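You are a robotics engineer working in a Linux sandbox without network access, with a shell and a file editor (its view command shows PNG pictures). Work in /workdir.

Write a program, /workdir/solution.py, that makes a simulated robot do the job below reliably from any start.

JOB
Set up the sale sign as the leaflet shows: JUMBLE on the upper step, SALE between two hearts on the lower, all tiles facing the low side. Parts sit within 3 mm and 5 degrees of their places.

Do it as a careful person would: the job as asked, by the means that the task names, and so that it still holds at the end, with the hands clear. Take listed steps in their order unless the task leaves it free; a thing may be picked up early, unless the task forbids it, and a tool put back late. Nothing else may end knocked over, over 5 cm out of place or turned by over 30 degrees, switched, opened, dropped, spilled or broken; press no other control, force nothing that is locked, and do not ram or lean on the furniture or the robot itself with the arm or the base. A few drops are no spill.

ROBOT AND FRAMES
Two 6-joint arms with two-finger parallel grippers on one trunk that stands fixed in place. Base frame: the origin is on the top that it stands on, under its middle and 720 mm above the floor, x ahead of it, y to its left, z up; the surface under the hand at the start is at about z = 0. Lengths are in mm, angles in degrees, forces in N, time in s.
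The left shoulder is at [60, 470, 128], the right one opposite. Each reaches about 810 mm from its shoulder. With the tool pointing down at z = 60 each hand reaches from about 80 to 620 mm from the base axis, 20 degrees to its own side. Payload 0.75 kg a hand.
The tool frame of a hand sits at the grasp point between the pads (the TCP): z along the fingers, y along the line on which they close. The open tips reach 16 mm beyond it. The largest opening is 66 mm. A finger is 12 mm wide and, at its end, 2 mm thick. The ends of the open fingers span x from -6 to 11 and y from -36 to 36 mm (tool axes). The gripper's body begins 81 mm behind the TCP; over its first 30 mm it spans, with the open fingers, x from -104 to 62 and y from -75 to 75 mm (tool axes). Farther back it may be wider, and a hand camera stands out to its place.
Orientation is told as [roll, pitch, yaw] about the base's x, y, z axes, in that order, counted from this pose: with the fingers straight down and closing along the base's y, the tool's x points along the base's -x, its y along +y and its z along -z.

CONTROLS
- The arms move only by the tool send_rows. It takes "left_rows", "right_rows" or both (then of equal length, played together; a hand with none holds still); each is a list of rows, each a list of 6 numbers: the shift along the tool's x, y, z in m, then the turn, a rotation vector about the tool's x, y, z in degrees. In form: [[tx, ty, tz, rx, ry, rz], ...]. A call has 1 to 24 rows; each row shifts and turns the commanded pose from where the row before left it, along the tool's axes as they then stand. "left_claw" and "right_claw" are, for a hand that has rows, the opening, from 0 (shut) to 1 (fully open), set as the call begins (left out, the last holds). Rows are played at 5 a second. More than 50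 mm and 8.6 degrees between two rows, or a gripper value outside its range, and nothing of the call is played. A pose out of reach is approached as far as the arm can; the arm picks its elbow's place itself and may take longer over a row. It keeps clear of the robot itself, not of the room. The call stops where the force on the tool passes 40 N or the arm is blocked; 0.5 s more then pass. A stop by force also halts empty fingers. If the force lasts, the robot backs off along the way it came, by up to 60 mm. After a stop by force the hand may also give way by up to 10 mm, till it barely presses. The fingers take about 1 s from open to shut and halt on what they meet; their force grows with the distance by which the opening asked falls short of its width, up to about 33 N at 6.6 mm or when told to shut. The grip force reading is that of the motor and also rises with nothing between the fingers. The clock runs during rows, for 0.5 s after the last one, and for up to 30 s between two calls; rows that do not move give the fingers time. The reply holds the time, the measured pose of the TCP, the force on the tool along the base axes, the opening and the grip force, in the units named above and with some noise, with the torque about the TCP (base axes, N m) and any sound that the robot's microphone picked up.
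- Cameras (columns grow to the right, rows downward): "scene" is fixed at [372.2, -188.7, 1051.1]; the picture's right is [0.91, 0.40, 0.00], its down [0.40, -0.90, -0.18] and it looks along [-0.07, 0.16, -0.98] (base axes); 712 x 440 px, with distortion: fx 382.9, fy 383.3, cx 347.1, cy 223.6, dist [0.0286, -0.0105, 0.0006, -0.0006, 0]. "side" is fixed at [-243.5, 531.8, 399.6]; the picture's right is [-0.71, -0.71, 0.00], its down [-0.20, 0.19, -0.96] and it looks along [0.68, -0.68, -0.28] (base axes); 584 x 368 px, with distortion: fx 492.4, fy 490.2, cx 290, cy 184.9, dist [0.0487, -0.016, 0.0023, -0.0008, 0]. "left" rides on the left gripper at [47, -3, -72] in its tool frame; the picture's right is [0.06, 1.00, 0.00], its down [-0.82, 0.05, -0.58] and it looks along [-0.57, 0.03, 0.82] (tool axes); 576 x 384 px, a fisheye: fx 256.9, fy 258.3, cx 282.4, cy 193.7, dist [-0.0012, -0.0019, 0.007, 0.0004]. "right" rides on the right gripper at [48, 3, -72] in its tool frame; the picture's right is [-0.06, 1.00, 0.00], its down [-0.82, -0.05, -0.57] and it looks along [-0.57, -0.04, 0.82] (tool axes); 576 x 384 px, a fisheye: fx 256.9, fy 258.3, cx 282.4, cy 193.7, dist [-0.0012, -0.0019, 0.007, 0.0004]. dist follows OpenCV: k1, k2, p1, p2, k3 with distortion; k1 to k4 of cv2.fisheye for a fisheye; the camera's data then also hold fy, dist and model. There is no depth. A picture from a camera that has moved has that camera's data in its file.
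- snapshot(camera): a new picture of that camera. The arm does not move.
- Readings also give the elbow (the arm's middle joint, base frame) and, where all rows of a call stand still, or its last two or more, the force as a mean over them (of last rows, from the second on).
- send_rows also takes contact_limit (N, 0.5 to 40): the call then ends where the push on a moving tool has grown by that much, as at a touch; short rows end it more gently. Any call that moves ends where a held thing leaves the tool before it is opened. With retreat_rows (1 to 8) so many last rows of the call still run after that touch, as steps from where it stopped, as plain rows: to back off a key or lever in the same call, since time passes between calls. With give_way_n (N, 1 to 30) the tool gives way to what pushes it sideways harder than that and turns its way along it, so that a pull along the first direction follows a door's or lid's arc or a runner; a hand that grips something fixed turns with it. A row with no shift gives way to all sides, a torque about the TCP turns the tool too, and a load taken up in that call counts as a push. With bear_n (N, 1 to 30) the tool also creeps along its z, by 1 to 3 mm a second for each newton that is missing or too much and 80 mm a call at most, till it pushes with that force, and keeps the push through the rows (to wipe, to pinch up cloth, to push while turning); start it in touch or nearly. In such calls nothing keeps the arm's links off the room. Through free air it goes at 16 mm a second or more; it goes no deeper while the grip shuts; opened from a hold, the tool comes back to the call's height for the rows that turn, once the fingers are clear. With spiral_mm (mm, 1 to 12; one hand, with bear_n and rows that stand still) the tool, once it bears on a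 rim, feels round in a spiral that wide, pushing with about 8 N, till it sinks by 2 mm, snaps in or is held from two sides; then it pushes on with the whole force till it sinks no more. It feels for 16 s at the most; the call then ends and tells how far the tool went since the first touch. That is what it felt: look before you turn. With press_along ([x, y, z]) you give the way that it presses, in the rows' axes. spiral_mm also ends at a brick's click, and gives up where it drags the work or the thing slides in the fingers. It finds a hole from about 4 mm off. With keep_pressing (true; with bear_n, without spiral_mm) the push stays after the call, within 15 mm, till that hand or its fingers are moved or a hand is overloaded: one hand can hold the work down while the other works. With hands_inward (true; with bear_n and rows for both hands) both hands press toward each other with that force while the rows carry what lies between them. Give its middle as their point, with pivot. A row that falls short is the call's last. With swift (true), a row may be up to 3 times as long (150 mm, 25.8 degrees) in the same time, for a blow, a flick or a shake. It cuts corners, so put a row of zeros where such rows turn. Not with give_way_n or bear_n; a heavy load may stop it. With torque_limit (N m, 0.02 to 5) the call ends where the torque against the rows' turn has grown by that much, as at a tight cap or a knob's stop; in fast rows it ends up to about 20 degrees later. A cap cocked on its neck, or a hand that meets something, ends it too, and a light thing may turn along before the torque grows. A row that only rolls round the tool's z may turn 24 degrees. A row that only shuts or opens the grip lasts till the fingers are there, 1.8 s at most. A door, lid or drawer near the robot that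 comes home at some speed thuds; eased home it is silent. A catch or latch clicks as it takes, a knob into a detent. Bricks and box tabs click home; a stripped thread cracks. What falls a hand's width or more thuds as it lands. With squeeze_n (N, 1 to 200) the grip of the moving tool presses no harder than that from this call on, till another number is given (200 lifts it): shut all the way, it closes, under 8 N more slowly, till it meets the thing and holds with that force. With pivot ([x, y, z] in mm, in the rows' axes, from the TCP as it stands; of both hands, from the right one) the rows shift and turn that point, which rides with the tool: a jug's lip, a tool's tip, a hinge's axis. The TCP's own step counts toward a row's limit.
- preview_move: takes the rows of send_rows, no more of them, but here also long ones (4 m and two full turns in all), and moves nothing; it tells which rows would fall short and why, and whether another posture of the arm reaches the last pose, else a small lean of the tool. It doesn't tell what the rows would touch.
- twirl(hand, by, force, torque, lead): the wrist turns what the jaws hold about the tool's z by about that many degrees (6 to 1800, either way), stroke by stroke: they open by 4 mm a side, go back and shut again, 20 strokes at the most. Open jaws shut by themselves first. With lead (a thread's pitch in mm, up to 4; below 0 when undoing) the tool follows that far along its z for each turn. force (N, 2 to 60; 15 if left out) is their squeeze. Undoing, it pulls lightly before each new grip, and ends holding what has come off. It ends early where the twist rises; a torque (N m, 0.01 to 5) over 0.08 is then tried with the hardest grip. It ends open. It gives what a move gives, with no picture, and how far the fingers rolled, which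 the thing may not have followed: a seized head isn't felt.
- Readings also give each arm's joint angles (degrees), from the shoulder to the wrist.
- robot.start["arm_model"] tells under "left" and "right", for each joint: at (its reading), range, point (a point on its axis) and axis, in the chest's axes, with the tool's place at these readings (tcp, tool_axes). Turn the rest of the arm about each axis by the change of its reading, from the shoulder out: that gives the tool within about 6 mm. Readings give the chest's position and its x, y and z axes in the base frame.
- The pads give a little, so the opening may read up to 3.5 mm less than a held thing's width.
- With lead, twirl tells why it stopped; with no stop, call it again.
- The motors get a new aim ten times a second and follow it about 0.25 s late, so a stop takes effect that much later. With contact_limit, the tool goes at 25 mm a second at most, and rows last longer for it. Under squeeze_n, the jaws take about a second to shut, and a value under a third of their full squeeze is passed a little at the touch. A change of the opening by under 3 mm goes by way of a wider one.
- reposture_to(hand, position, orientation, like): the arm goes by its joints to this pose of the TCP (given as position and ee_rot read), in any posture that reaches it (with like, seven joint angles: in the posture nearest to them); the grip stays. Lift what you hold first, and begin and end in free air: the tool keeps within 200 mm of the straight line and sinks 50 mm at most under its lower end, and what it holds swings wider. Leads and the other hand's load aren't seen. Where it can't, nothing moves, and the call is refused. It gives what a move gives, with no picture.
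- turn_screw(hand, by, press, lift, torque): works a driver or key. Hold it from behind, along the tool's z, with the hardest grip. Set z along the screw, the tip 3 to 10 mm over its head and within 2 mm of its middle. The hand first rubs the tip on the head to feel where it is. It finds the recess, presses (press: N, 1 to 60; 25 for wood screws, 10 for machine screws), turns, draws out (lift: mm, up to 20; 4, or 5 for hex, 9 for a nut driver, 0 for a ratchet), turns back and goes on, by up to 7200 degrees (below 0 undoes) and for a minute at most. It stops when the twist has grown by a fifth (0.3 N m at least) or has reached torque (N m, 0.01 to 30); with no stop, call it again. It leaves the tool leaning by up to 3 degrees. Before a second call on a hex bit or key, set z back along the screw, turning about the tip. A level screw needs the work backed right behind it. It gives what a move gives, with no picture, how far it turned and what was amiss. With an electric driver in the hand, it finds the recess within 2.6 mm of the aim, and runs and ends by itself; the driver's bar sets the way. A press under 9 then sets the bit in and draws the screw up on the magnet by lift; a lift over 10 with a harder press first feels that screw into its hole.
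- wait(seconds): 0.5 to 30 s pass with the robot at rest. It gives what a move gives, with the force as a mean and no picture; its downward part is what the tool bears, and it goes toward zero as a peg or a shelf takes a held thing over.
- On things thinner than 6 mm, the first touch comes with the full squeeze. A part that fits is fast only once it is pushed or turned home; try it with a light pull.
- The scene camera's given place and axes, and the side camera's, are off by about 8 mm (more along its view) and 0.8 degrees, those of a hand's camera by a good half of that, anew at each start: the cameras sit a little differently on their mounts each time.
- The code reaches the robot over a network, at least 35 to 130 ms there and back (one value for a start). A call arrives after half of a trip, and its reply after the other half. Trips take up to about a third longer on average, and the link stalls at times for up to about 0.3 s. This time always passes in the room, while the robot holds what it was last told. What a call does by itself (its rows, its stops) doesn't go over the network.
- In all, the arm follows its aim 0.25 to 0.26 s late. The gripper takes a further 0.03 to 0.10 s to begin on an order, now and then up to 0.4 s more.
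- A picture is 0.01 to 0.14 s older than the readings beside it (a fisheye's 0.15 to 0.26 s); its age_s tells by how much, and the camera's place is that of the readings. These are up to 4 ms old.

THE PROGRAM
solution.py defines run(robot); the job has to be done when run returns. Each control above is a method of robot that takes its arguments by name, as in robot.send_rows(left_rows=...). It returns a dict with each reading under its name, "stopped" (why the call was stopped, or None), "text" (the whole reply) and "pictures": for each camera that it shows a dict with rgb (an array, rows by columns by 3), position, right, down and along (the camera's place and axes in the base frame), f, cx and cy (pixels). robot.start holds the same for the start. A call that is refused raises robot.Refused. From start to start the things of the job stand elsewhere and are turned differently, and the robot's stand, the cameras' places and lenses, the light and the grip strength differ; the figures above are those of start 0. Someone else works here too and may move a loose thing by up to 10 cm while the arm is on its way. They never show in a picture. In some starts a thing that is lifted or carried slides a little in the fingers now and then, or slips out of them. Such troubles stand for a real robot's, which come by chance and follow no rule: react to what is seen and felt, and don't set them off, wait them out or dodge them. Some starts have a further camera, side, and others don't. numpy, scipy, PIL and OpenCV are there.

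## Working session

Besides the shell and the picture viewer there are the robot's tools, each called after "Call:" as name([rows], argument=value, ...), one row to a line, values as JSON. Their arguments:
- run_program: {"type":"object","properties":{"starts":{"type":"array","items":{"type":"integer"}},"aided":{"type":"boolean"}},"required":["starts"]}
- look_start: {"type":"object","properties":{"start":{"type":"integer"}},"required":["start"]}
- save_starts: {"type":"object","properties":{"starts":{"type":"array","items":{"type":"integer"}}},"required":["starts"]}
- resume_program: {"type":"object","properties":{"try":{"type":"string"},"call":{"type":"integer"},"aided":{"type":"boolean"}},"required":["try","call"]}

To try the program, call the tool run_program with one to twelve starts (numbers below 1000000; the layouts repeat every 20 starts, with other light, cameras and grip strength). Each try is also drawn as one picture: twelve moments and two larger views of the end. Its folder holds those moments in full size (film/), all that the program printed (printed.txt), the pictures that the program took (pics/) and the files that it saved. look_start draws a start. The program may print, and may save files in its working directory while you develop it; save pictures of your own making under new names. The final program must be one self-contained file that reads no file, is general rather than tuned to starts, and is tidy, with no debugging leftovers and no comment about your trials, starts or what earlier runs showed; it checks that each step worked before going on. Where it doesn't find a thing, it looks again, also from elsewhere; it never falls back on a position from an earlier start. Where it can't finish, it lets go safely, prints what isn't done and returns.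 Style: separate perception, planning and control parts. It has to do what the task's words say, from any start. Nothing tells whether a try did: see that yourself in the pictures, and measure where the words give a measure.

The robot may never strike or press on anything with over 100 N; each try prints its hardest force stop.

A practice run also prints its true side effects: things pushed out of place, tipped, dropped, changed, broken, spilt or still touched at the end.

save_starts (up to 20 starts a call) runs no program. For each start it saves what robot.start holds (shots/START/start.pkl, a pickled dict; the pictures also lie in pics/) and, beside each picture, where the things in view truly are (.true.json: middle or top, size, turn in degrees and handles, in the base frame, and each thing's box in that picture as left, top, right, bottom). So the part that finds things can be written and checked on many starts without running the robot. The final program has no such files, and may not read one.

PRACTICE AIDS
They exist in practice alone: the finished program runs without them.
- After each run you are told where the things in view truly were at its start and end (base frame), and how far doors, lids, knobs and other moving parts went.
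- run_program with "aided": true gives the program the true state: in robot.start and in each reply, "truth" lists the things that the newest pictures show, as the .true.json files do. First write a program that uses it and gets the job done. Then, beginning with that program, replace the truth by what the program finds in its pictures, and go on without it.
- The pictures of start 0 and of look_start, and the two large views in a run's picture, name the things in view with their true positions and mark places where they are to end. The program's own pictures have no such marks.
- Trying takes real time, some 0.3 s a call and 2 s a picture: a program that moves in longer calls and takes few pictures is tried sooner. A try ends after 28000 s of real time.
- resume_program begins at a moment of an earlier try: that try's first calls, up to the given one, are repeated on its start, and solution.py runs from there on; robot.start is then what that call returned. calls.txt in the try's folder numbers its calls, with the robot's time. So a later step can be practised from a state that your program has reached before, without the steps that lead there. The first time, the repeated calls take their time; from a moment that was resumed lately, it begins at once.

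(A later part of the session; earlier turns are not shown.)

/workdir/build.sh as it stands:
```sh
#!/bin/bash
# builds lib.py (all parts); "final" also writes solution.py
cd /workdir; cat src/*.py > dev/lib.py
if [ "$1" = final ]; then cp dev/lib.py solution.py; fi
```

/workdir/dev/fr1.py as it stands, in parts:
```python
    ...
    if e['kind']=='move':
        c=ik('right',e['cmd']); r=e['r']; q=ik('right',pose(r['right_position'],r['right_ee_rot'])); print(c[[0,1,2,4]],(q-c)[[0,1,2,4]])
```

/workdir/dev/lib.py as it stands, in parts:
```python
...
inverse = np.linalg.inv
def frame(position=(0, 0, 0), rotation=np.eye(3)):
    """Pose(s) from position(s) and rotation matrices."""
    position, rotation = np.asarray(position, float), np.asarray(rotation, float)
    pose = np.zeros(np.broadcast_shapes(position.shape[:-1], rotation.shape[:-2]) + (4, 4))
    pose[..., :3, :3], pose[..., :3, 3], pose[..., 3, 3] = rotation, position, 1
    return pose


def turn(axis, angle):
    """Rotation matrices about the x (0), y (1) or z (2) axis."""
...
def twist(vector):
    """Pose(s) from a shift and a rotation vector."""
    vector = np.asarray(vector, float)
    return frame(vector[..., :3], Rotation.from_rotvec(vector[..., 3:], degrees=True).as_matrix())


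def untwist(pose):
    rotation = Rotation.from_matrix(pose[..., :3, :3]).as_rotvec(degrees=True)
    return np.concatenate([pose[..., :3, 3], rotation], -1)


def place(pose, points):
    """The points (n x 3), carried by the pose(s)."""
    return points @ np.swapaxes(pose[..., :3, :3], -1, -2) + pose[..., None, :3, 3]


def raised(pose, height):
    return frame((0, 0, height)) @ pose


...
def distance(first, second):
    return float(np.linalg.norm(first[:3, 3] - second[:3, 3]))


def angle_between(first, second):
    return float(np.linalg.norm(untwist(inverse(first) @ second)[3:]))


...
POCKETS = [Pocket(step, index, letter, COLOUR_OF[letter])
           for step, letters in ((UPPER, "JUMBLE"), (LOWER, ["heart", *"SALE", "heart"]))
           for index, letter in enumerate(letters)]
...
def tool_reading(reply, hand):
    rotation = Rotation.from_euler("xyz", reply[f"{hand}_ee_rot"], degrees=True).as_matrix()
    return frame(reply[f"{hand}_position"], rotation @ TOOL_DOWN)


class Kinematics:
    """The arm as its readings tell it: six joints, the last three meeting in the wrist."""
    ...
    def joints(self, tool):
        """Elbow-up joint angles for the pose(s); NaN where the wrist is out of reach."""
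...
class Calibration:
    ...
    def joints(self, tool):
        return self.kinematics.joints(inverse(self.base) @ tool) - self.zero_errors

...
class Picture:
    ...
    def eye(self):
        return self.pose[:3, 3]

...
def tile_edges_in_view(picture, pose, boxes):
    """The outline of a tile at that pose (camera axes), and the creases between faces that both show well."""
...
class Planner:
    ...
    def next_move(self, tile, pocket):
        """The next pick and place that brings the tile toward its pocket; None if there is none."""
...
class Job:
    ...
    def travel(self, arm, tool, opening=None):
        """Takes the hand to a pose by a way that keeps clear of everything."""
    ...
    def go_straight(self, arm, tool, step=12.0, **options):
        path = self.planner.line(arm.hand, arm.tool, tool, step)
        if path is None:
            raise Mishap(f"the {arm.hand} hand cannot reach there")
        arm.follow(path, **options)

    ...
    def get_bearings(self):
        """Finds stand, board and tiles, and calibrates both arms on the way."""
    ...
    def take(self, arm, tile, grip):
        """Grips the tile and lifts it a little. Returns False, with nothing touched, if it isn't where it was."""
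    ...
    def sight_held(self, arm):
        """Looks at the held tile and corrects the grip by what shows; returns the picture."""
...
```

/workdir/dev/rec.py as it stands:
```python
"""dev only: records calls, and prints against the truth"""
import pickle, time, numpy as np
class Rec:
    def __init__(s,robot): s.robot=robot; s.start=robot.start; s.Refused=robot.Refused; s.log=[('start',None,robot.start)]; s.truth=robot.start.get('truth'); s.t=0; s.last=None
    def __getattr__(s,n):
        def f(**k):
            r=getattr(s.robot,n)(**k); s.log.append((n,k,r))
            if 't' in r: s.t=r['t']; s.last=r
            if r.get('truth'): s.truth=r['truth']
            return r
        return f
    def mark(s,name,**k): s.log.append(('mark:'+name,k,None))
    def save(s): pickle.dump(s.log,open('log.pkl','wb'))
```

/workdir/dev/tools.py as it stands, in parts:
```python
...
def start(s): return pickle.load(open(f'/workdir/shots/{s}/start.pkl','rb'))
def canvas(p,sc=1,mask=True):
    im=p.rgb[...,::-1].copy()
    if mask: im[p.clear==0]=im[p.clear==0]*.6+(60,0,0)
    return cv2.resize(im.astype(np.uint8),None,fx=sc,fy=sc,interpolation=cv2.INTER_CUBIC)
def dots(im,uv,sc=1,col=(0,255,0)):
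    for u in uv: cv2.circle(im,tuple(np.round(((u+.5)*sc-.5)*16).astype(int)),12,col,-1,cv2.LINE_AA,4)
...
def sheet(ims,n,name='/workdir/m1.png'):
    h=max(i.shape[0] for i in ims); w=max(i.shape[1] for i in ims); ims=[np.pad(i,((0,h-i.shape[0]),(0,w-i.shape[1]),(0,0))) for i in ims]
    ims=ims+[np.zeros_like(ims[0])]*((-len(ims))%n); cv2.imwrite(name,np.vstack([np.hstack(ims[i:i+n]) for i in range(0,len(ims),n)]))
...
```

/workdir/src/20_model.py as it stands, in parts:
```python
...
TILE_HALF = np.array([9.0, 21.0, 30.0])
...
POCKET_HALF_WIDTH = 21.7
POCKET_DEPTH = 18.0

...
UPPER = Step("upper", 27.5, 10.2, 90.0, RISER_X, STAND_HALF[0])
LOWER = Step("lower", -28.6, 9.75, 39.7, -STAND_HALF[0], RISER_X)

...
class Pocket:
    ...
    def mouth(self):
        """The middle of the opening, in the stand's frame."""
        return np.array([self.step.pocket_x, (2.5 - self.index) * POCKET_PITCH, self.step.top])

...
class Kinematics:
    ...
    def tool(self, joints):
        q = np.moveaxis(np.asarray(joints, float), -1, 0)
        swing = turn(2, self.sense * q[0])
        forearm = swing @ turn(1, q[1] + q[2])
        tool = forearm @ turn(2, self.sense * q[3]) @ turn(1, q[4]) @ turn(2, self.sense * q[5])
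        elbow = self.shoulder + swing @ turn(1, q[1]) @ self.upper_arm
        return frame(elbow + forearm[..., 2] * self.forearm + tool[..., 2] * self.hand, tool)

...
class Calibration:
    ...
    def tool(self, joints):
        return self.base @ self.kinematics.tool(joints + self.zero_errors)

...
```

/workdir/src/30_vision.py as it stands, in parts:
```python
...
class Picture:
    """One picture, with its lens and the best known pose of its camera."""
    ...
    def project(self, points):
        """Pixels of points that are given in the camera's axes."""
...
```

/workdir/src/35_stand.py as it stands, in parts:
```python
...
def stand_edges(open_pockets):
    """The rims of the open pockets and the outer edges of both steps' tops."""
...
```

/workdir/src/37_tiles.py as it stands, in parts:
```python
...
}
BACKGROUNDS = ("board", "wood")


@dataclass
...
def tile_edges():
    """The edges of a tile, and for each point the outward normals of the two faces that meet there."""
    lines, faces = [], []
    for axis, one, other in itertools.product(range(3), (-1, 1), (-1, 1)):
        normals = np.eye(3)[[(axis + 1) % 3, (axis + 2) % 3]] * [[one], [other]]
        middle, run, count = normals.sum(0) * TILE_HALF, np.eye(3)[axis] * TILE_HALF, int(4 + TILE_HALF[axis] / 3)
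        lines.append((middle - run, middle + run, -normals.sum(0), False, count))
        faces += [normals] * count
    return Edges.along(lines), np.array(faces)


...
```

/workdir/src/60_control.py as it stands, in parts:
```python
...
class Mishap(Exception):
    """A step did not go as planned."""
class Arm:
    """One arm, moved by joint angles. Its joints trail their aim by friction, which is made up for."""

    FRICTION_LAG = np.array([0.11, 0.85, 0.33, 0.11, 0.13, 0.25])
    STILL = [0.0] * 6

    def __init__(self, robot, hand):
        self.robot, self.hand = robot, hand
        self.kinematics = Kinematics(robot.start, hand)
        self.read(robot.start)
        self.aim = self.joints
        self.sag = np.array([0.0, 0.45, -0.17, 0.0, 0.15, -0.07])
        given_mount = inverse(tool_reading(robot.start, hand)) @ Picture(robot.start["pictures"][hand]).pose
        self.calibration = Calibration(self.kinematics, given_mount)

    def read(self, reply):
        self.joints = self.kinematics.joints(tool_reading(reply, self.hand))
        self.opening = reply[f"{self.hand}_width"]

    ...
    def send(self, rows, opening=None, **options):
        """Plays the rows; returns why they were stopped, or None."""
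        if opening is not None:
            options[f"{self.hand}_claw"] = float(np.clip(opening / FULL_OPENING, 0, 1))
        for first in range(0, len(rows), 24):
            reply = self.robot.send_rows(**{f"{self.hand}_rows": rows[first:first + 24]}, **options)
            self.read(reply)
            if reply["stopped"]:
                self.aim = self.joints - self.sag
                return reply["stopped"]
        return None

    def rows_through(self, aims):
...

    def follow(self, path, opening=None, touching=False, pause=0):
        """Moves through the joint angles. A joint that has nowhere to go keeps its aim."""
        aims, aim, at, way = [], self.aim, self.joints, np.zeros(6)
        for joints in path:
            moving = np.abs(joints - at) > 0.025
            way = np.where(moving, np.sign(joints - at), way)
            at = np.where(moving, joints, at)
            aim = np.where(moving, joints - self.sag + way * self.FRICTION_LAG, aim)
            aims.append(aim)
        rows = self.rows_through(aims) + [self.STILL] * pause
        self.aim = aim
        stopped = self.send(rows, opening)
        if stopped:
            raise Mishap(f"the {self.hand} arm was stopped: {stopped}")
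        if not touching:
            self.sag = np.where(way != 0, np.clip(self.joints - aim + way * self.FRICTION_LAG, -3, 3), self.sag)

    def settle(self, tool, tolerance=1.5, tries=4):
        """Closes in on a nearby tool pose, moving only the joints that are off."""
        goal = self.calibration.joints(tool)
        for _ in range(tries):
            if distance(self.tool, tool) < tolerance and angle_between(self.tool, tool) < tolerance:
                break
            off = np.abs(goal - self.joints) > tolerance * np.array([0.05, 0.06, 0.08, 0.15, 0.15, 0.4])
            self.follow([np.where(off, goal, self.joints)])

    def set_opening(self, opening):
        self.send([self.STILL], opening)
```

```bash
cd /workdir; head -22 runs/005_start4/printed.txt; head -16 runs/005_start12/printed.txt; cd dev; cat > x2.py <<'EOF'
from tools import *
L=pickle.load(open(sys.argv[1]+'/log.pkl','rb')); st=L[0][2]; k=Kinematics(st,'right'); C=tool_reading(st,'right'); prev=None; n=0; pa=None
for name,kw,r in L[1:]:
    if name=='send_rows' and 'right_rows' in kw:
        for row in kw['right_rows']: C=C@twist(np.array(row)*[1000,1000,1000,1,1,1])
        a=k.joints(C); q=k.joints(tool_reading(r,'right')); n+=1
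        if int(sys.argv[2])<=n<int(sys.argv[3]): print(n,len(kw['right_rows']),f"{r['t']:.1f}",'daim',' '.join(f'{x:5.2f}' for x in a-pa),'| dq',' '.join(f'{x:5.2f}' for x in q-prev),'| q-aim',' '.join(f'{x:5.2f}' for x in q-a))
        prev=q; pa=a
EOF
python x2.py ../runs/005_start12 44 84
```

```text
t 38.0 board 27.8 -3.5 [5, 4]
red red 2.6 0.6 -0.9 0.0 -0.1 1.3 f1.1 t3.1 tr0.7
teal white 2.2 44.4 -0.6 0.0 -0.0 82.9 f0.0 t2.0 tr0.2
purple white 11.9 35.6 -0.2 0.0 -0.0 22.1 f0.0 t2.0 tr0.1
16 tiles
right True -0.17
take True 16.9 52.6
pk1 t64 held 61/71 -0.4 -0.0 3.7 0.2 0.2 -0.0 stand (109, 119)
   land -1.7 -3.5 -0.4 tilt -1.1 1.4 h 9.4
   land 1.0 -0.2 0.3 tilt -0.3 0.5 h 9.7
   land -0.8 0.4 -0.1 tilt -0.5 0.5 h 9.6
   land -0.9 -0.5 -0.2 tilt -0.6 0.6 h 9.7
   land -0.6 -0.6 0.1 tilt -0.6 0.6 h 10.1
   land 1.6 1.1 -0.1 tilt -0.2 0.2 h 10.5
   land 0.4 -1.1 -0.2 tilt -0.5 0.5 h 10.2
  plunge -1.3 0.1 -0.4 -0.6 0.5 0.3 dq [ 0.13  1.16 -0.04  0.04  0.17 -0.29] [-11.2, -14.9, -1.8]
pk2 t79 held 59/71 -0.5 -0.1 3.8 0.4 0.2 -0.1 stand (113, 130)
   land -1.4 0.1 0.3 tilt 0.4 1.2 h 11.3
   land -0.5 0.3 -0.3 tilt 0.5 1.1 h 9.3
   land 0.5 0.3 0.1 tilt 0.6 0.9 h 8.8
   land 0.3 -0.7 -0.1 tilt 0.5 1.0 h 8.1
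   land -0.0 -1.2 -0.4 tilt 0.5 1.1 h 7.8
t 37.6 board 23.5 -5.7 [5, 4]
red red 2.4 1.4 -1.1 0.1 -0.1 1.2 f1.0 t2.9 tr1.0
white white -0.0 2.4 -0.1 0.1 -0.2 -1.1 f1.0 t3.0 tr1.0
grey grey -2.6 0.7 -0.8 -0.1 -0.0 -0.0 f1.3 t2.2 tr0.8
blue blue -1.7 2.6 -1.1 -0.0 -0.1 -3.1 f0.0 t2.0 tr0.4
blue blue 1.8 -0.9 -1.0 -0.2 0.1 178.1 f0.0 t2.0 tr0.4
14 tiles
right True 0.0
take True 16.7 48.8
pk1 t55 held 60/71 2.3 -0.0 2.2 -0.1 0.1 0.0 stand (130, 133)
   land -2.0 -2.3 0.7 tilt -3.1 0.0 h 8.9
   land -0.5 0.3 -0.1 tilt -2.2 -0.2 h 8.1
   land 0.0 0.2 0.3 tilt -2.2 -0.3 h 8.2
  plunge 1.1 -1.2 -8.0 -3.0 0.1 0.3 dq [-0.1   1.92  0.03 -0.2  -0.13 -0.08] [0.5, -2.2, 1.7]
  home 1.8 -0.9 -12.8 -2.1 -0.5 0.3 [5.1, 5.4, 21.7]
[([345.0, -88.0, 106.0], 0, -90.0), ([317.0, -160.0, 51.0], 0, -90.0)]
44 1 92.6 daim  0.40 -0.39  0.96 -0.89 -0.73  0.00 | dq -0.10 -0.27  0.83 -0.37 -0.54 -0.43 | q-aim -0.27  1.38 -0.77  0.36  0.59 -0.19
45 3 93.8 daim  0.29  2.68  3.38 -0.30 -4.54  0.32 | dq  0.37  0.83  3.38 -0.42 -4.53  0.34 | q-aim -0.19 -0.47 -0.76  0.24  0.60 -0.16
46 1 94.7 daim  0.00  0.00 -0.00  0.00 -0.36  0.10 | dq  0.00  0.09  0.17  0.03 -0.40 -0.01 | q-aim -0.18 -0.38 -0.59  0.27  0.55 -0.27
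47 1 95.5 daim -0.26  0.00 -0.00 -0.00 -0.18  0.08 | dq -0.07 -0.02  0.23  0.03 -0.71  0.01 | q-aim -0.00 -0.40 -0.36  0.30  0.02 -0.34
48 1 96.4 daim  0.00 -0.00  0.00 -0.00  0.50  0.04 | dq -0.06  0.05  0.02 -0.06  0.21  0.06 | q-aim -0.06 -0.35 -0.34  0.24 -0.27 -0.33
49 1 97.2 daim  0.27  0.00  0.00  0.00 -0.00  0.04 | dq -0.04 -0.01  0.11  0.06 -0.02 -0.06 | q-aim -0.37 -0.36 -0.23  0.30 -0.28 -0.43
50 1 98.0 daim  0.11 -0.00  0.00 -0.00 -0.40  0.05 | dq  0.02  0.00  0.02  0.00 -0.02 -0.08 | q-aim -0.46 -0.36 -0.21  0.30  0.10 -0.56
51 1 98.8 daim  0.09 -0.00  0.00  0.00 -0.13  0.12 | dq  0.27 -0.01  0.07 -0.09 -0.01  0.29 | q-aim -0.28 -0.37 -0.14  0.21  0.21 -0.39
52 1 99.6 daim -0.34 -0.00  0.00  0.00 -0.20 -0.58 | dq -0.07  0.04 -0.08  0.12 -0.15 -0.10 | q-aim -0.01 -0.34 -0.22  0.33  0.27  0.09
53 3 100.8 daim  0.00  2.03 -0.00 -0.00  0.00  0.00 | dq -0.06  1.21  0.01  0.05 -0.28 -0.00 | q-aim -0.07 -1.15 -0.21  0.38 -0.02  0.09
54 5 102.4 daim  0.00 -4.04 -4.64  0.00  6.17 -0.00 | dq  0.02 -1.51 -4.01 -0.45  6.03 -0.09 | q-aim -0.04  1.38  0.42 -0.08 -0.16  0.00
55 11 105.2 daim 26.16 20.23 -22.46 -1.10  2.76 26.66 | dq 26.14 18.54 -22.88 -1.17  3.19 26.73 | q-aim -0.07 -0.31  0.01 -0.15  0.27  0.08
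56 3 106.4 daim -0.39  1.44  5.73  0.60 -6.80 -0.39 | dq -0.15  1.26  5.10  0.25 -6.57 -0.45 | q-aim  0.18 -0.49 -0.62 -0.49  0.50  0.03
57 4 108.0 daim -0.50  1.85  2.06  1.15 -3.23 -0.81 | dq -0.43  1.85  2.20  0.92 -3.33 -0.28 | q-aim  0.25 -0.49 -0.48 -0.72  0.40  0.56
58 1 108.9 daim -0.00  0.00 -0.00 -0.00 -0.21  0.69 | dq -0.09  0.05  0.04  0.11 -0.27  0.06 | q-aim  0.15 -0.44 -0.45 -0.61  0.34 -0.07
59 1 109.8 daim  0.18  0.00 -0.00  0.00  0.00  0.04 | dq -0.01 -0.00  0.05  0.00 -0.05  0.09 | q-aim -0.04 -0.44 -0.40 -0.61  0.30 -0.02
60 1 110.5 daim  0.06  0.00  0.00  0.00  0.00 -0.55 | dq  0.02  0.11 -0.10  0.15 -0.03 -0.34 | q-aim -0.09 -0.34 -0.50 -0.47  0.26  0.19
61 1 111.3 daim -0.00  0.00 -0.00 -0.00  0.34  0.66 | dq  0.05 -0.01  0.10 -0.01  0.12  0.56 | q-aim -0.03 -0.35 -0.40 -0.48  0.05  0.09
62 1 112.2 daim -0.24  0.00  0.00 -0.00 -0.34 -0.88 | dq -0.08  0.05 -0.04  0.09  0.06 -0.71 | q-aim  0.12 -0.30 -0.44 -0.39  0.44  0.26
63 1 113.0 daim -0.03  0.00  0.00  0.00 -0.09  0.75 | dq -0.14 -0.01  0.04  0.05 -0.12  0.04 | q-aim  0.01 -0.31 -0.40 -0.33  0.42 -0.46
64 1 113.8 daim  0.30  0.00  0.00  0.00  0.00  0.17 | dq -0.04  0.04  0.05  0.09 -0.04  0.13 | q-aim -0.33 -0.27 -0.36 -0.24  0.38 -0.49
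65 3 114.9 daim  0.00  1.67  0.00 -0.00 -0.00  0.00 | dq  0.31  0.72 -0.00 -0.30 -0.43  0.40 | q-aim -0.02 -1.22 -0.36 -0.54 -0.05 -0.09
66 4 116.3 daim  0.00 -4.29 -4.02  0.00  5.13  0.00 | dq  0.04 -1.30 -3.17  0.11  5.01  0.14 | q-aim  0.01  1.76  0.49 -0.42 -0.17  0.05
67 8 118.5 daim -7.75 -14.60 20.33 -0.10 -5.48 -8.02 | dq -7.51 -15.00 19.30 -0.03 -5.03 -7.85 | q-aim  0.25  1.36 -0.53 -0.35  0.28  0.22
68 1 119.5 daim -0.65  1.83  0.76  0.60 -0.71 -0.82 | dq -0.37 -0.01  1.03  0.18 -0.89 -0.47 | q-aim  0.54 -0.47 -0.26 -0.77  0.09  0.57
69 3 120.7 daim -0.29  1.82  2.26  0.21 -4.04 -0.40 | dq -0.60  1.84  1.76  0.45 -3.56 -0.41 | q-aim  0.22 -0.46 -0.76 -0.54  0.57  0.56
70 1 121.7 daim  0.41 -0.00  0.00 -0.00 -0.44 -0.19 | dq -0.01  0.09  0.05  0.28 -0.44 -0.55 | q-aim -0.21 -0.37 -0.71 -0.27  0.57  0.20
71 1 122.5 daim  0.04  0.00  0.00 -0.00 -0.07  0.57 | dq  0.21  0.04  0.03  0.00 -0.08  0.21 | q-aim -0.04 -0.33 -0.68 -0.26  0.56 -0.16
72 1 123.3 daim -0.39 -0.00  0.00  0.00 -0.03 -0.63 | dq -0.13 -0.01  0.09  0.00 -0.09 -0.03 | q-aim  0.22 -0.33 -0.59 -0.26  0.50  0.43
73 1 124.1 daim -0.04  0.00  0.00  0.00 -0.06 -0.10 | dq -0.05 -0.00  0.04  0.00 -0.04 -0.06 | q-aim  0.20 -0.33 -0.54 -0.26  0.52  0.48
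74 1 124.9 daim  0.00 -0.00  0.00 -0.00 -0.08 -0.05 | dq -0.04  0.00  0.02  0.00 -0.02 -0.05 | q-aim  0.16 -0.33 -0.53 -0.26  0.58  0.48
75 1 125.7 daim  0.24 -0.00  0.00 -0.00 -0.08 -0.00 | dq -0.00  0.03  0.25  0.04 -0.63 -0.44 | q-aim -0.08 -0.30 -0.27 -0.22  0.04  0.04
76 1 126.5 daim  0.04  0.00 -0.00 -0.00  0.48  0.44 | dq  0.05  0.01  0.04 -0.04  0.28  0.48 | q-aim -0.07 -0.28 -0.23 -0.25 -0.16  0.07
77 3 127.7 daim  0.00  2.24 -0.00 -0.00  0.00  0.00 | dq  0.24  1.41 -0.34 -0.13  0.21  0.40 | q-aim  0.17 -1.12 -0.57 -0.38  0.05  0.46
78 4 129.1 daim  0.00 -4.72 -3.83 -0.09  5.93  0.49 | dq -0.09 -2.27 -2.91 -0.03  5.75 -0.05 | q-aim  0.08  1.33  0.35 -0.33 -0.13 -0.07
79 7 131.1 daim -11.91 -13.49 16.27  0.29 -4.63 -12.53 | dq -11.80 -13.46 15.03  0.59 -4.02 -12.38 | q-aim  0.19  1.36 -0.89 -0.03  0.48  0.08
80 1 132.2 daim -0.00  1.97  0.00 -0.78  0.64  0.00 | dq -0.07 -0.02  0.13 -0.57  0.21 -0.13 | q-aim  0.12 -0.63 -0.76  0.18  0.06 -0.05
81 4 133.5 daim -0.00  2.27  2.85  0.25 -4.76  0.85 | dq -0.01  2.45  2.83 -0.22 -4.43  1.21 | q-aim  0.11 -0.46 -0.77 -0.29  0.39  0.30
82 1 134.5 daim  0.36 -0.00  0.00  0.00 -0.99 -0.84 | dq  0.19  0.03  0.21  0.34 -1.10 -1.00 | q-aim -0.06 -0.43 -0.56  0.05  0.27  0.14
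83 1 135.3 daim -0.43 -0.00 -0.00  0.00 -0.15  0.74 | dq -0.15  0.01  0.03 -0.07 -0.14  0.58 | q-aim  0.21 -0.42 -0.54 -0.02  0.28 -0.02
```

```bash
cd /workdir/dev; cat > x3.py <<'EOF'
from tools import *
ims=[]
for run,idx in (('005_start4',(1,9,11)),('005_start12',(1,7,13))):
    L=pickle.load(open(f'/workdir/runs/{run}/log.pkl','rb')); n=0
    for i,(name,kw,r) in enumerate(L):
        if name=='mark:held':
            if n in idx:
                p=Picture(L[i-1][2]['pictures']['right']); p.pose=np.eye(4); im=canvas(p,1.6,False)
                dots(im,p.project(place(kw['fit'],tile_edges_in_view(p,kw['fit'],()).points)),1.6)
                if kw['stand'] is not None: dots(im,p.project(place(kw['stand'],stand_edges(POCKETS).points)),1.6,(255,255,0))
                ims.append(im[:480,120:800])
            n+=1
sheet(ims,3)
EOF
python x3.py
```

```text
(no output)
```

View /workdir/m1.png

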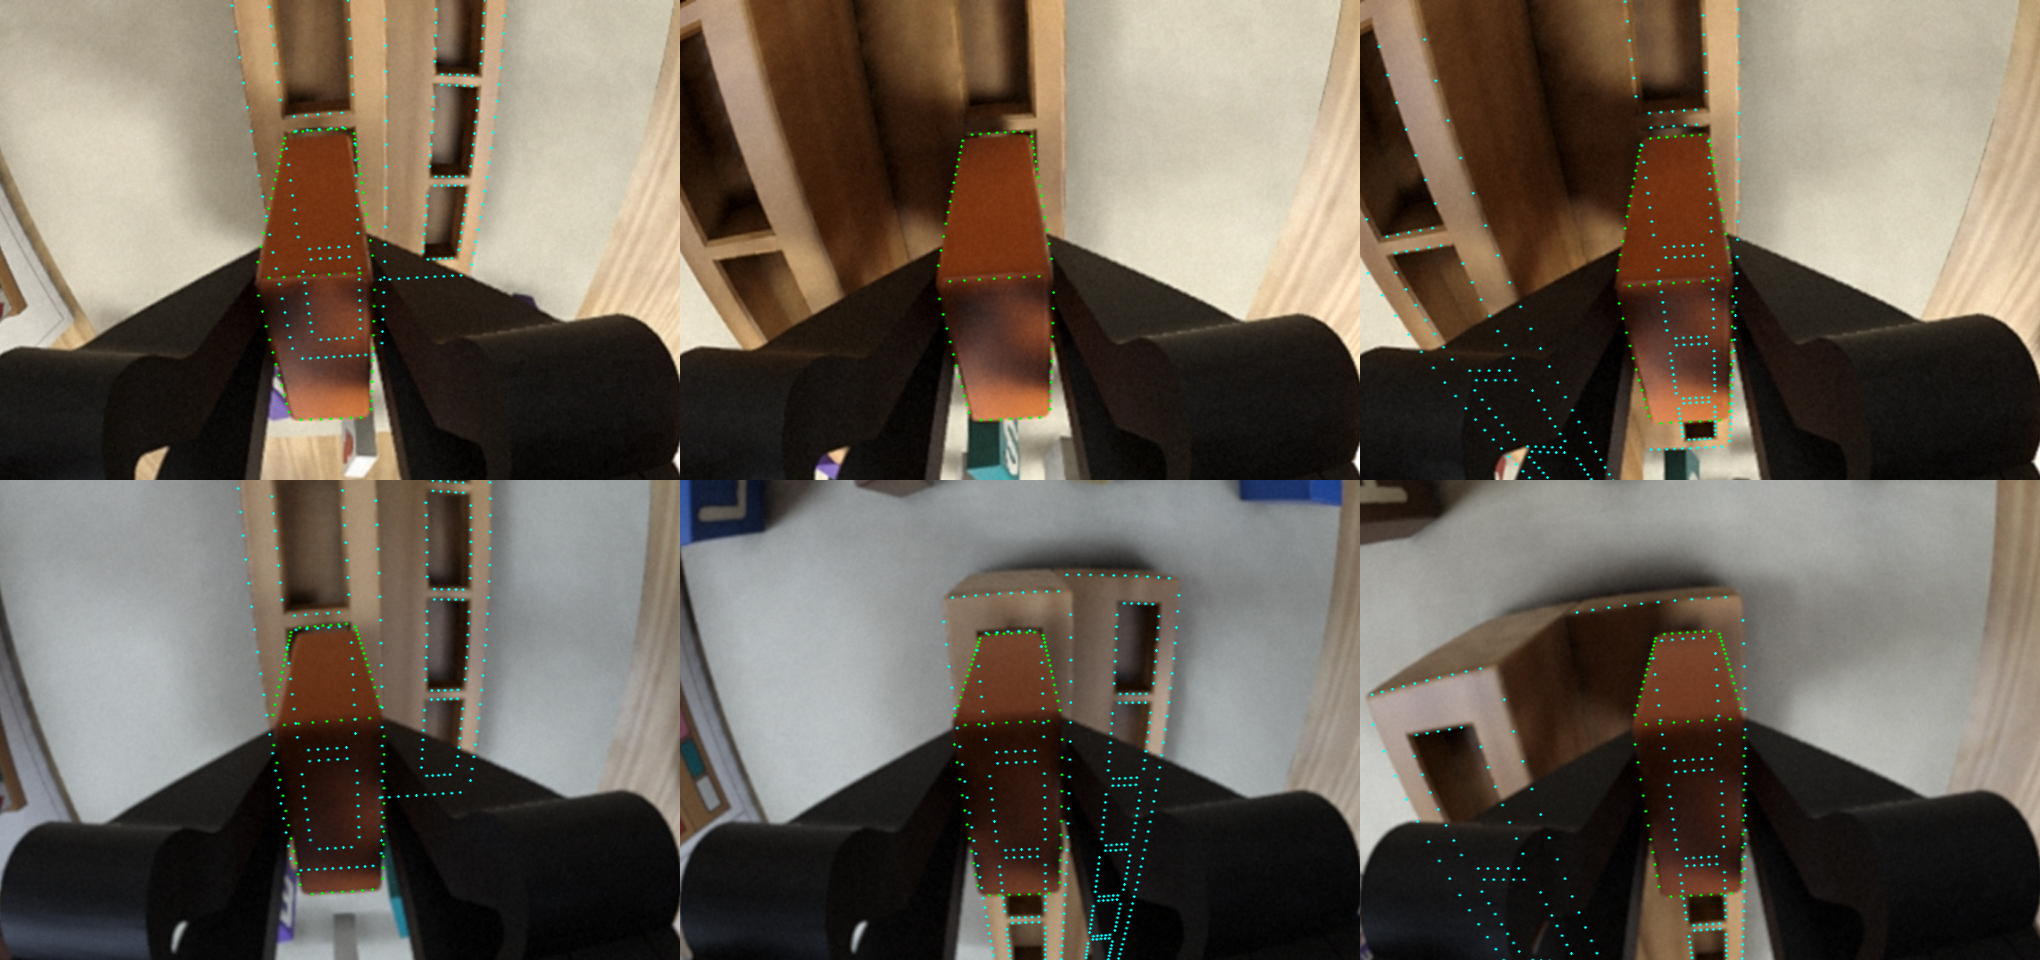

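```bash
cd /workdir
python - <<'EOF'
p='/workdir/src/20_model.py'; s=open(p).read()
s=s.replace("POCKET_DEPTH = 18.0","POCKET_DEPTH = 14.0").replace("9.75, 39.7,","9.75, 39.9,")
open(p,'w').write(s)
p='/workdir/src/37_tiles.py'; s=open(p).read()
s=s.replace("middle, run, count = normals.sum(0) * TILE_HALF, np.eye(3)[axis] * TILE_HALF, int(4 + TILE_HALF[axis] / 3)",
"middle, run = normals.sum(0) * (TILE_HALF - ROUNDING), np.eye(3)[axis] * TILE_HALF\n        count = int(4 + TILE_HALF[axis] / 3)")
s=s.replace('''BACKGROUNDS = ("board", "wood")
''','''BACKGROUNDS = ("board", "wood")
ROUNDING = 0.25     # by which a tile's rounded edges seem to lie within its box
''')
open(p,'w').write(s)
p='/workdir/src/60_control.py'; s=open(p).read()
s=s.replace('''    FRICTION_LAG = np.array([0.11, 0.85, 0.33, 0.11, 0.13, 0.25])
''','')
s=s.replace('''        self.sag = np.array([0.0, 0.45, -0.17, 0.0, 0.15, -0.07])
''','''        # Reading less aim, of a joint that rises and of one that falls.
        self.lags = np.array([[-0.15, -0.45, -0.6, -0.15, -0.1, -0.3], [0.12, 1.4, 0.3, 0.15, 0.4, 0.25]])
''')
s=s.replace("self.aim = self.joints - self.sag","self.aim = self.joints - self.lags.mean(0)")
a=s.index('    def follow'); b=s.index('    def set_opening')
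s=s[:a]+'''    def follow(self, path, opening=None, touching=False, pause=0):
        """Moves through the joint angles. A joint that has nowhere to go keeps its aim."""
        aims, aim, at, run = [], self.aim, self.joints, np.zeros(6)
        for joints in path:
            step = np.where(np.abs(joints - at) > 0.08, joints - at, 0)
            at, run = at + step, np.where(run * step < 0, step, run + step)
            aim = np.where(step != 0, joints - np.where(step > 0, *self.lags), aim)
            aims.append(aim)
        rows = self.rows_through(aims) + [self.STILL] * pause
        self.aim = aim
        stopped = self.send(rows, opening)
        if stopped:
            raise Mishap(f"the {self.hand} arm was stopped: {stopped}")
        if not touching:
            news = np.clip(self.joints - aim - self.lags, -1, 1)
            self.lags += 0.5 * news * np.array([run > 0.6, run < -0.6])

    def settle(self, tool, tolerance=2.0, tries=2):
        """Closes in on a nearby tool pose, moving only the joints that are well off."""
        goal = self.calibration.joints(tool)
        for _ in range(tries):
            if distance(self.tool, tool) < tolerance and angle_between(self.tool, tool) < tolerance:
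                break
            off = np.abs(goal - self.joints) > np.array([0.15, 0.15, 0.2, 0.3, 0.3, 0.6])
            self.follow([np.where(off, goal, self.joints)])

'''+s[b:]
open(p,'w').write(s)
EOF
./build.sh
cat > solution.py <<'EOF'
import sys; sys.path.insert(0,'/workdir/dev')
from tools import *
from rec import Rec
import traceback
OUT=[]
def log(*a): OUT.append(' '.join(str(x) for x in a))
def fmt(v): return ' '.join(f'{x:.1f}' for x in v)
def run(robot):
    r=Rec(robot)
    try: go(r)
    except Exception: traceback.print_exc(file=sys.stdout)
    r.save(); open('out.txt','w').write('\n'.join(OUT)+'\n')
def go(r):
    j=Job(r); j.get_bearings(); sc=j.scene; rng=np.random.default_rng(int(r.start['left_position'][0]*10))
    tile=max((t for t in sc.tiles if t.colour=='orange'),key=lambda t:t.trust); arm=j.arms['right']
    m=j.planner.next_move(tile,POCKETS[1]); log('take',j.take(arm,tile,m.grip),arm.opening,r.t); g0=j.grip.pose
    corner=frame((-9,-21,-30))
    for n,pk in enumerate([1,2,3,4,5,11,10,9,8,7,1,3,5,10,8,2,4,9]):
        pocket=POCKETS[pk]; mouth=sc.stand@frame(pocket.mouth); off=frame((*rng.uniform(-1,1,2),0))
        at=lambda x,y,z,f: off@mouth@frame((-9.75+x,-21.7+y,z),turn(1,-9*f)@turn(0,7*f))@inverse(corner)@j.grip.pose
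        where=lambda: untwist(inverse(mouth@frame((-9.75,-21.7,0)))@arm.tool@inverse(j.grip.pose)@corner)
        mode='C' if n<12 else 'A'; f=1. if mode=='C' else 0.
        x0,y0=(4,3.5) if mode=='C' else (.75,.7)
        j.travel(arm,at(x0,y0,25,f)); p=j.sight_held(arm); r.mark('held',pocket=pk,grip=j.grip.pose,mount=arm.calibration.mount,fit=p.held.pose,stand=p.stand and p.stand.pose)
        log(f'{mode} pk{pk} t{r.t:.0f} held {p.held.matched}/{p.held.tried}',fmt(untwist(inverse(g0)@j.grip.pose)),'stand',p.stand and (p.stand.matched,p.stand.tried),'off',fmt(off[:2,3]))
        j.go_straight(arm,at(x0,y0,5,f),6); log('   w0',fmt(where()))
        if mode=='C':
            def seq(ws):
                arm.follow(arm.calibration.joints(np.array([at(*w) for w in ws])),touching=True); log('   ->',ws[-1],fmt(where()),r.last['right_contact_force'])
            if n%2==0:
                seq([(4,3.5,1,1),(4,3.5,-2,1),(4,3.5,-5,1)])
                seq([(1,1,-5.5,1),(-2,-1.5,-6,1),(-4,-4,-7,1)])
                seq([(-4,-4,-9,.85),(-3,-3,-11,.6)])
                seq([(-1,-1,-13,.3),(.75,.7,-15,0)])
            else:
                seq([(4,3.5,1,1),(4,3.5,-2,1),(4,3.5,-5,1),(4,3.5,-5,1),(1,1,-5.5,1),(-2,-1.5,-6,1),(-4,-4,-7,1),(-4,-4,-7,1),(-4,-4,-9,.85),(-3,-3,-11,.6),(-1,-1,-13,.3),(.75,.7,-15,0)])
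        else:
            t0=r.t; s=arm.send([arm.STILL]*3,bear_n=6,spiral_mm=4,press_along=(-arm.tool[2,:3]).round(4).tolist())
            log('   spiral',s,fmt(where()),f'{r.t-t0:.1f}s',r.last['right_contact_force'],[l for l in r.last['text'].split('\n') if not l.startswith(('left','right','chest','t:'))])
            arm.aim=arm.joints-arm.lags.mean(0)
        j.go_straight(arm,raised(arm.tool,25-where()[2]),8,touching=mode=='A')
        if mode=='A':
            T=tool_reading(r.last,'right'); t0=r.t
            arm.read(r.reposture_to(hand='right',position=r.last['right_position'],orientation=r.last['right_ee_rot'])); log('   repost',(arm.joints-arm.kinematics.joints(T)).round(2),f'{r.t-t0:.1f}s'); arm.aim=arm.kinematics.joints(T)
    log(arm.lags)
EOF
```

```text
(no output)
```

Call:
run_program(starts=[4,12,9])

```text
start 4: the program ran to its end; ended at 111 s after 62 calls; force stops 0; side effects: sign tile is still touched; picture: runs/006_start4/film.png
truly, at the start (base frame, mm): red letter tile middle [525.0, 108.0, 42.0], turned -99.0 degrees; orange letter tile middle [413.0, -419.0, 42.0], turned 87.0 degrees; yellow letter tile middle [368.0, -313.0, 42.0], turned -3.0 degrees; green letter tile middle [480.0, 195.0, 42.0], turned -86.0 degrees; blue letter tile middle [275.0, -313.0, 42.0], turned 152.0 degrees; purple letter tile middle [270.0, 108.0, 42.0], turned -106.0 degrees; heart tile middle [310.0, 195.0, 42.0], turned -108.0 degrees; teal letter tile middle [355.0, 108.0, 42.0], turned -78.0 degrees; pink letter tile middle [480.0, -415.0, 42.0], turned -99.0 degrees; blue letter tile middle [513.0, -316.0, 42.0], turned -36.0 degrees; purple letter tile middle [440.0, 108.0, 42.0], turned -72.0 degrees; heart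 tile middle [385.0, 214.0, 42.0], turned 74.0 degrees; stepped sign stand middle [367.0, -110.0, 51.0], turned -90.0 degrees; cream job board middle [395.0, -110.0, 6.0], turned -90.0 degrees; brown letter tile middle [440.0, -328.0, 42.0], turned -78.0 degrees; grey letter tile middle [310.0, -415.0, 42.0], turned -91.0 degrees
truly, at the end (base frame, mm): red letter tile middle [525.0, 108.0, 42.0], turned -99.0 degrees; orange letter tile middle [336.0, -232.0, 99.0], turned -93.0 degrees; yellow letter tile middle [368.0, -313.0, 42.0], turned -3.0 degrees; green letter tile middle [480.0, 195.0, 42.0], turned -86.0 degrees; blue letter tile middle [275.0, -313.0, 42.0], turned 152.0 degrees; purple letter tile middle [270.0, 108.0, 42.0], turned -106.0 degrees; heart tile middle [310.0, 195.0, 42.0], turned -108.0 degrees; teal letter tile middle [355.0, 108.0, 42.0], turned -78.0 degrees; pink letter tile middle [480.0, -415.0, 42.0], turned -99.0 degrees; blue letter tile middle [513.0, -316.0, 42.0], turned -36.0 degrees; purple letter tile middle [440.0, 108.0, 42.0], turned -72.0 degrees; heart tile middle [385.0, 214.0, 42.0], turned 74.0 degrees; stepped sign stand middle [367.0, -110.0, 51.0], turned -90.0 degrees; brown letter tile middle [440.0, -328.0, 42.0], turned -78.0 degrees; cream job board middle [395.0, -110.0, 6.0], turned -90.0 degrees; grey letter tile middle [310.0, -415.0, 42.0], turned -91.0 degrees
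Traceback (most recent call last):
  File "solution.py", line 10, in run
    try: go(r)
         ~~^^^
  File "solution.py", line 24, in go
    j.travel(arm,at(x0,y0,25,f)); p=j.sight_held(arm); r.mark('held',pocket=pk,grip=j.grip.pose,mount=arm.calibration.mount,fit=p.held.pose,stand=p.stand and p.stand.pose)
                                    ~~~~~~~~~~~~^^^^^
  File "/workdir/dev/lib.py", line 1495, in sight_held
    raise Mishap("the tile doesn't show in the fingers")
lib.Mishap: the tile doesn't show in the fingers

start 12: the program ran to its end; ended at 203 s after 120 calls; force stops 0; side effects: sign tile is still touched; picture: runs/006_start12/film.png
truly, at the start (base frame, mm): red letter tile middle [475.0, 58.0, 42.0], turned -99.0 degrees; orange letter tile middle [339.0, -447.0, 42.0], turned -92.0 degrees; yellow letter tile middle [305.0, -378.0, 42.0], turned -95.0 degrees; green letter tile middle [430.0, 145.0, 42.0], turned -86.0 degrees; blue letter tile middle [220.0, -378.0, 42.0], turned -85.0 degrees; purple letter tile middle [220.0, 58.0, 42.0], turned -106.0 degrees; heart tile middle [248.0, 143.0, 42.0], turned -109.0 degrees; teal letter tile middle [305.0, 58.0, 42.0], turned -78.0 degrees; pink letter tile middle [437.0, -454.0, 42.0], turned 30.0 degrees; blue letter tile middle [475.0, -378.0, 42.0], turned -100.0 degrees; purple letter tile middle [390.0, 58.0, 42.0], turned -72.0 degrees; heart tile middle [345.0, 145.0, 42.0], turned -91.0 degrees; stepped sign stand middle [317.0, -160.0, 51.0], turned -90.0 degrees; cream job board middle [345.0, -160.0, 6.0], turned -90.0 degrees; brown letter tile middle [390.0, -378.0, 42.0], turned -78.0 degrees; grey letter tile middle [260.0, -465.0, 42.0], turned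 -91.0 degrees
truly, at the end (base frame, mm): red letter tile middle [475.0, 58.0, 42.0], turned -99.0 degrees; orange letter tile middle [283.0, -138.0, 91.0], turned -90.0 degrees; yellow letter tile middle [305.0, -378.0, 42.0], turned -95.0 degrees; green letter tile middle [430.0, 145.0, 42.0], turned -86.0 degrees; blue letter tile middle [220.0, -378.0, 42.0], turned -85.0 degrees; purple letter tile middle [220.0, 58.0, 42.0], turned -106.0 degrees; heart tile middle [248.0, 143.0, 42.0], turned -109.0 degrees; teal letter tile middle [305.0, 58.0, 42.0], turned -78.0 degrees; pink letter tile middle [437.0, -454.0, 42.0], turned 30.0 degrees; blue letter tile middle [475.0, -378.0, 42.0], turned -100.0 degrees; purple letter tile middle [390.0, 58.0, 42.0], turned -72.0 degrees; heart tile middle [345.0, 145.0, 42.0], turned -91.0 degrees; stepped sign stand middle [311.0, -166.0, 51.0], turned -89.0 degrees; cream job board middle [345.0, -160.0, 6.0], turned -90.0 degrees; brown letter tile middle [390.0, -378.0, 42.0], turned -78.0 degrees; grey letter tile middle [260.0, -465.0, 42.0], turned -91.0 degrees
Traceback (most recent call last):
  File "solution.py", line 10, in run
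    try: go(r)
         ~~^^^
  File "solution.py", line 24, in go
    j.travel(arm,at(x0,y0,25,f)); p=j.sight_held(arm); r.mark('held',pocket=pk,grip=j.grip.pose,mount=arm.calibration.mount,fit=p.held.pose,stand=p.stand and p.stand.pose)
                                    ~~~~~~~~~~~~^^^^^
  File "/workdir/dev/lib.py", line 1495, in sight_held
    raise Mishap("the tile doesn't show in the fingers")
lib.Mishap: the tile doesn't show in the fingers

start 9: the program ran to its end; ended at 269 s after 145 calls; force stops 0; side effects: sign tile is still touched; picture: runs/006_start9/film.png
truly, at the start (base frame, mm): red letter tile middle [525.0, 58.0, 42.0], turned -99.0 degrees; orange letter tile middle [395.0, -465.0, 42.0], turned -88.0 degrees; yellow letter tile middle [355.0, -378.0, 42.0], turned -95.0 degrees; green letter tile middle [480.0, 145.0, 42.0], turned -86.0 degrees; blue letter tile middle [270.0, -378.0, 42.0], turned -85.0 degrees; purple letter tile middle [252.0, 72.0, 42.0], turned 150.0 degrees; heart tile middle [310.0, 145.0, 42.0], turned -108.0 degrees; teal letter tile middle [345.0, 66.0, 42.0], turned 29.0 degrees; pink letter tile middle [477.0, -450.0, 42.0], turned 75.0 degrees; blue letter tile middle [525.0, -378.0, 42.0], turned -100.0 degrees; purple letter tile middle [422.0, 52.0, 42.0], turned -41.0 degrees; heart tile middle [395.0, 145.0, 42.0], turned -91.0 degrees; stepped sign stand middle [367.0, -160.0, 51.0], turned -90.0 degrees; cream job board middle [395.0, -160.0, 6.0], turned -90.0 degrees; brown letter tile middle [440.0, -378.0, 42.0], turned -78.0 degrees; grey letter tile middle [310.0, -465.0, 42.0], turned -91.0 degrees
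truly, at the end (base frame, mm): red letter tile middle [525.0, 58.0, 42.0], turned -99.0 degrees; orange letter tile middle [334.0, -187.0, 92.0], turned -90.0 degrees; yellow letter tile middle [355.0, -378.0, 42.0], turned -95.0 degrees; green letter tile middle [480.0, 145.0, 42.0], turned -86.0 degrees; blue letter tile middle [270.0, -378.0, 42.0], turned -85.0 degrees; purple letter tile middle [252.0, 72.0, 42.0], turned 150.0 degrees; heart tile middle [310.0, 145.0, 42.0], turned -108.0 degrees; teal letter tile middle [345.0, 66.0, 42.0], turned 29.0 degrees; pink letter tile middle [477.0, -450.0, 42.0], turned 75.0 degrees; blue letter tile middle [525.0, -378.0, 42.0], turned -100.0 degrees; purple letter tile middle [422.0, 52.0, 42.0], turned -41.0 degrees; heart tile middle [395.0, 145.0, 42.0], turned -91.0 degrees; stepped sign stand middle [361.0, -163.0, 51.0], turned -90.0 degrees; cream job board middle [395.0, -160.0, 6.0], turned -90.0 degrees; brown letter tile middle [440.0, -378.0, 42.0], turned -78.0 degrees; grey letter tile middle [310.0, -465.0, 42.0], turned -91.0 degrees
```

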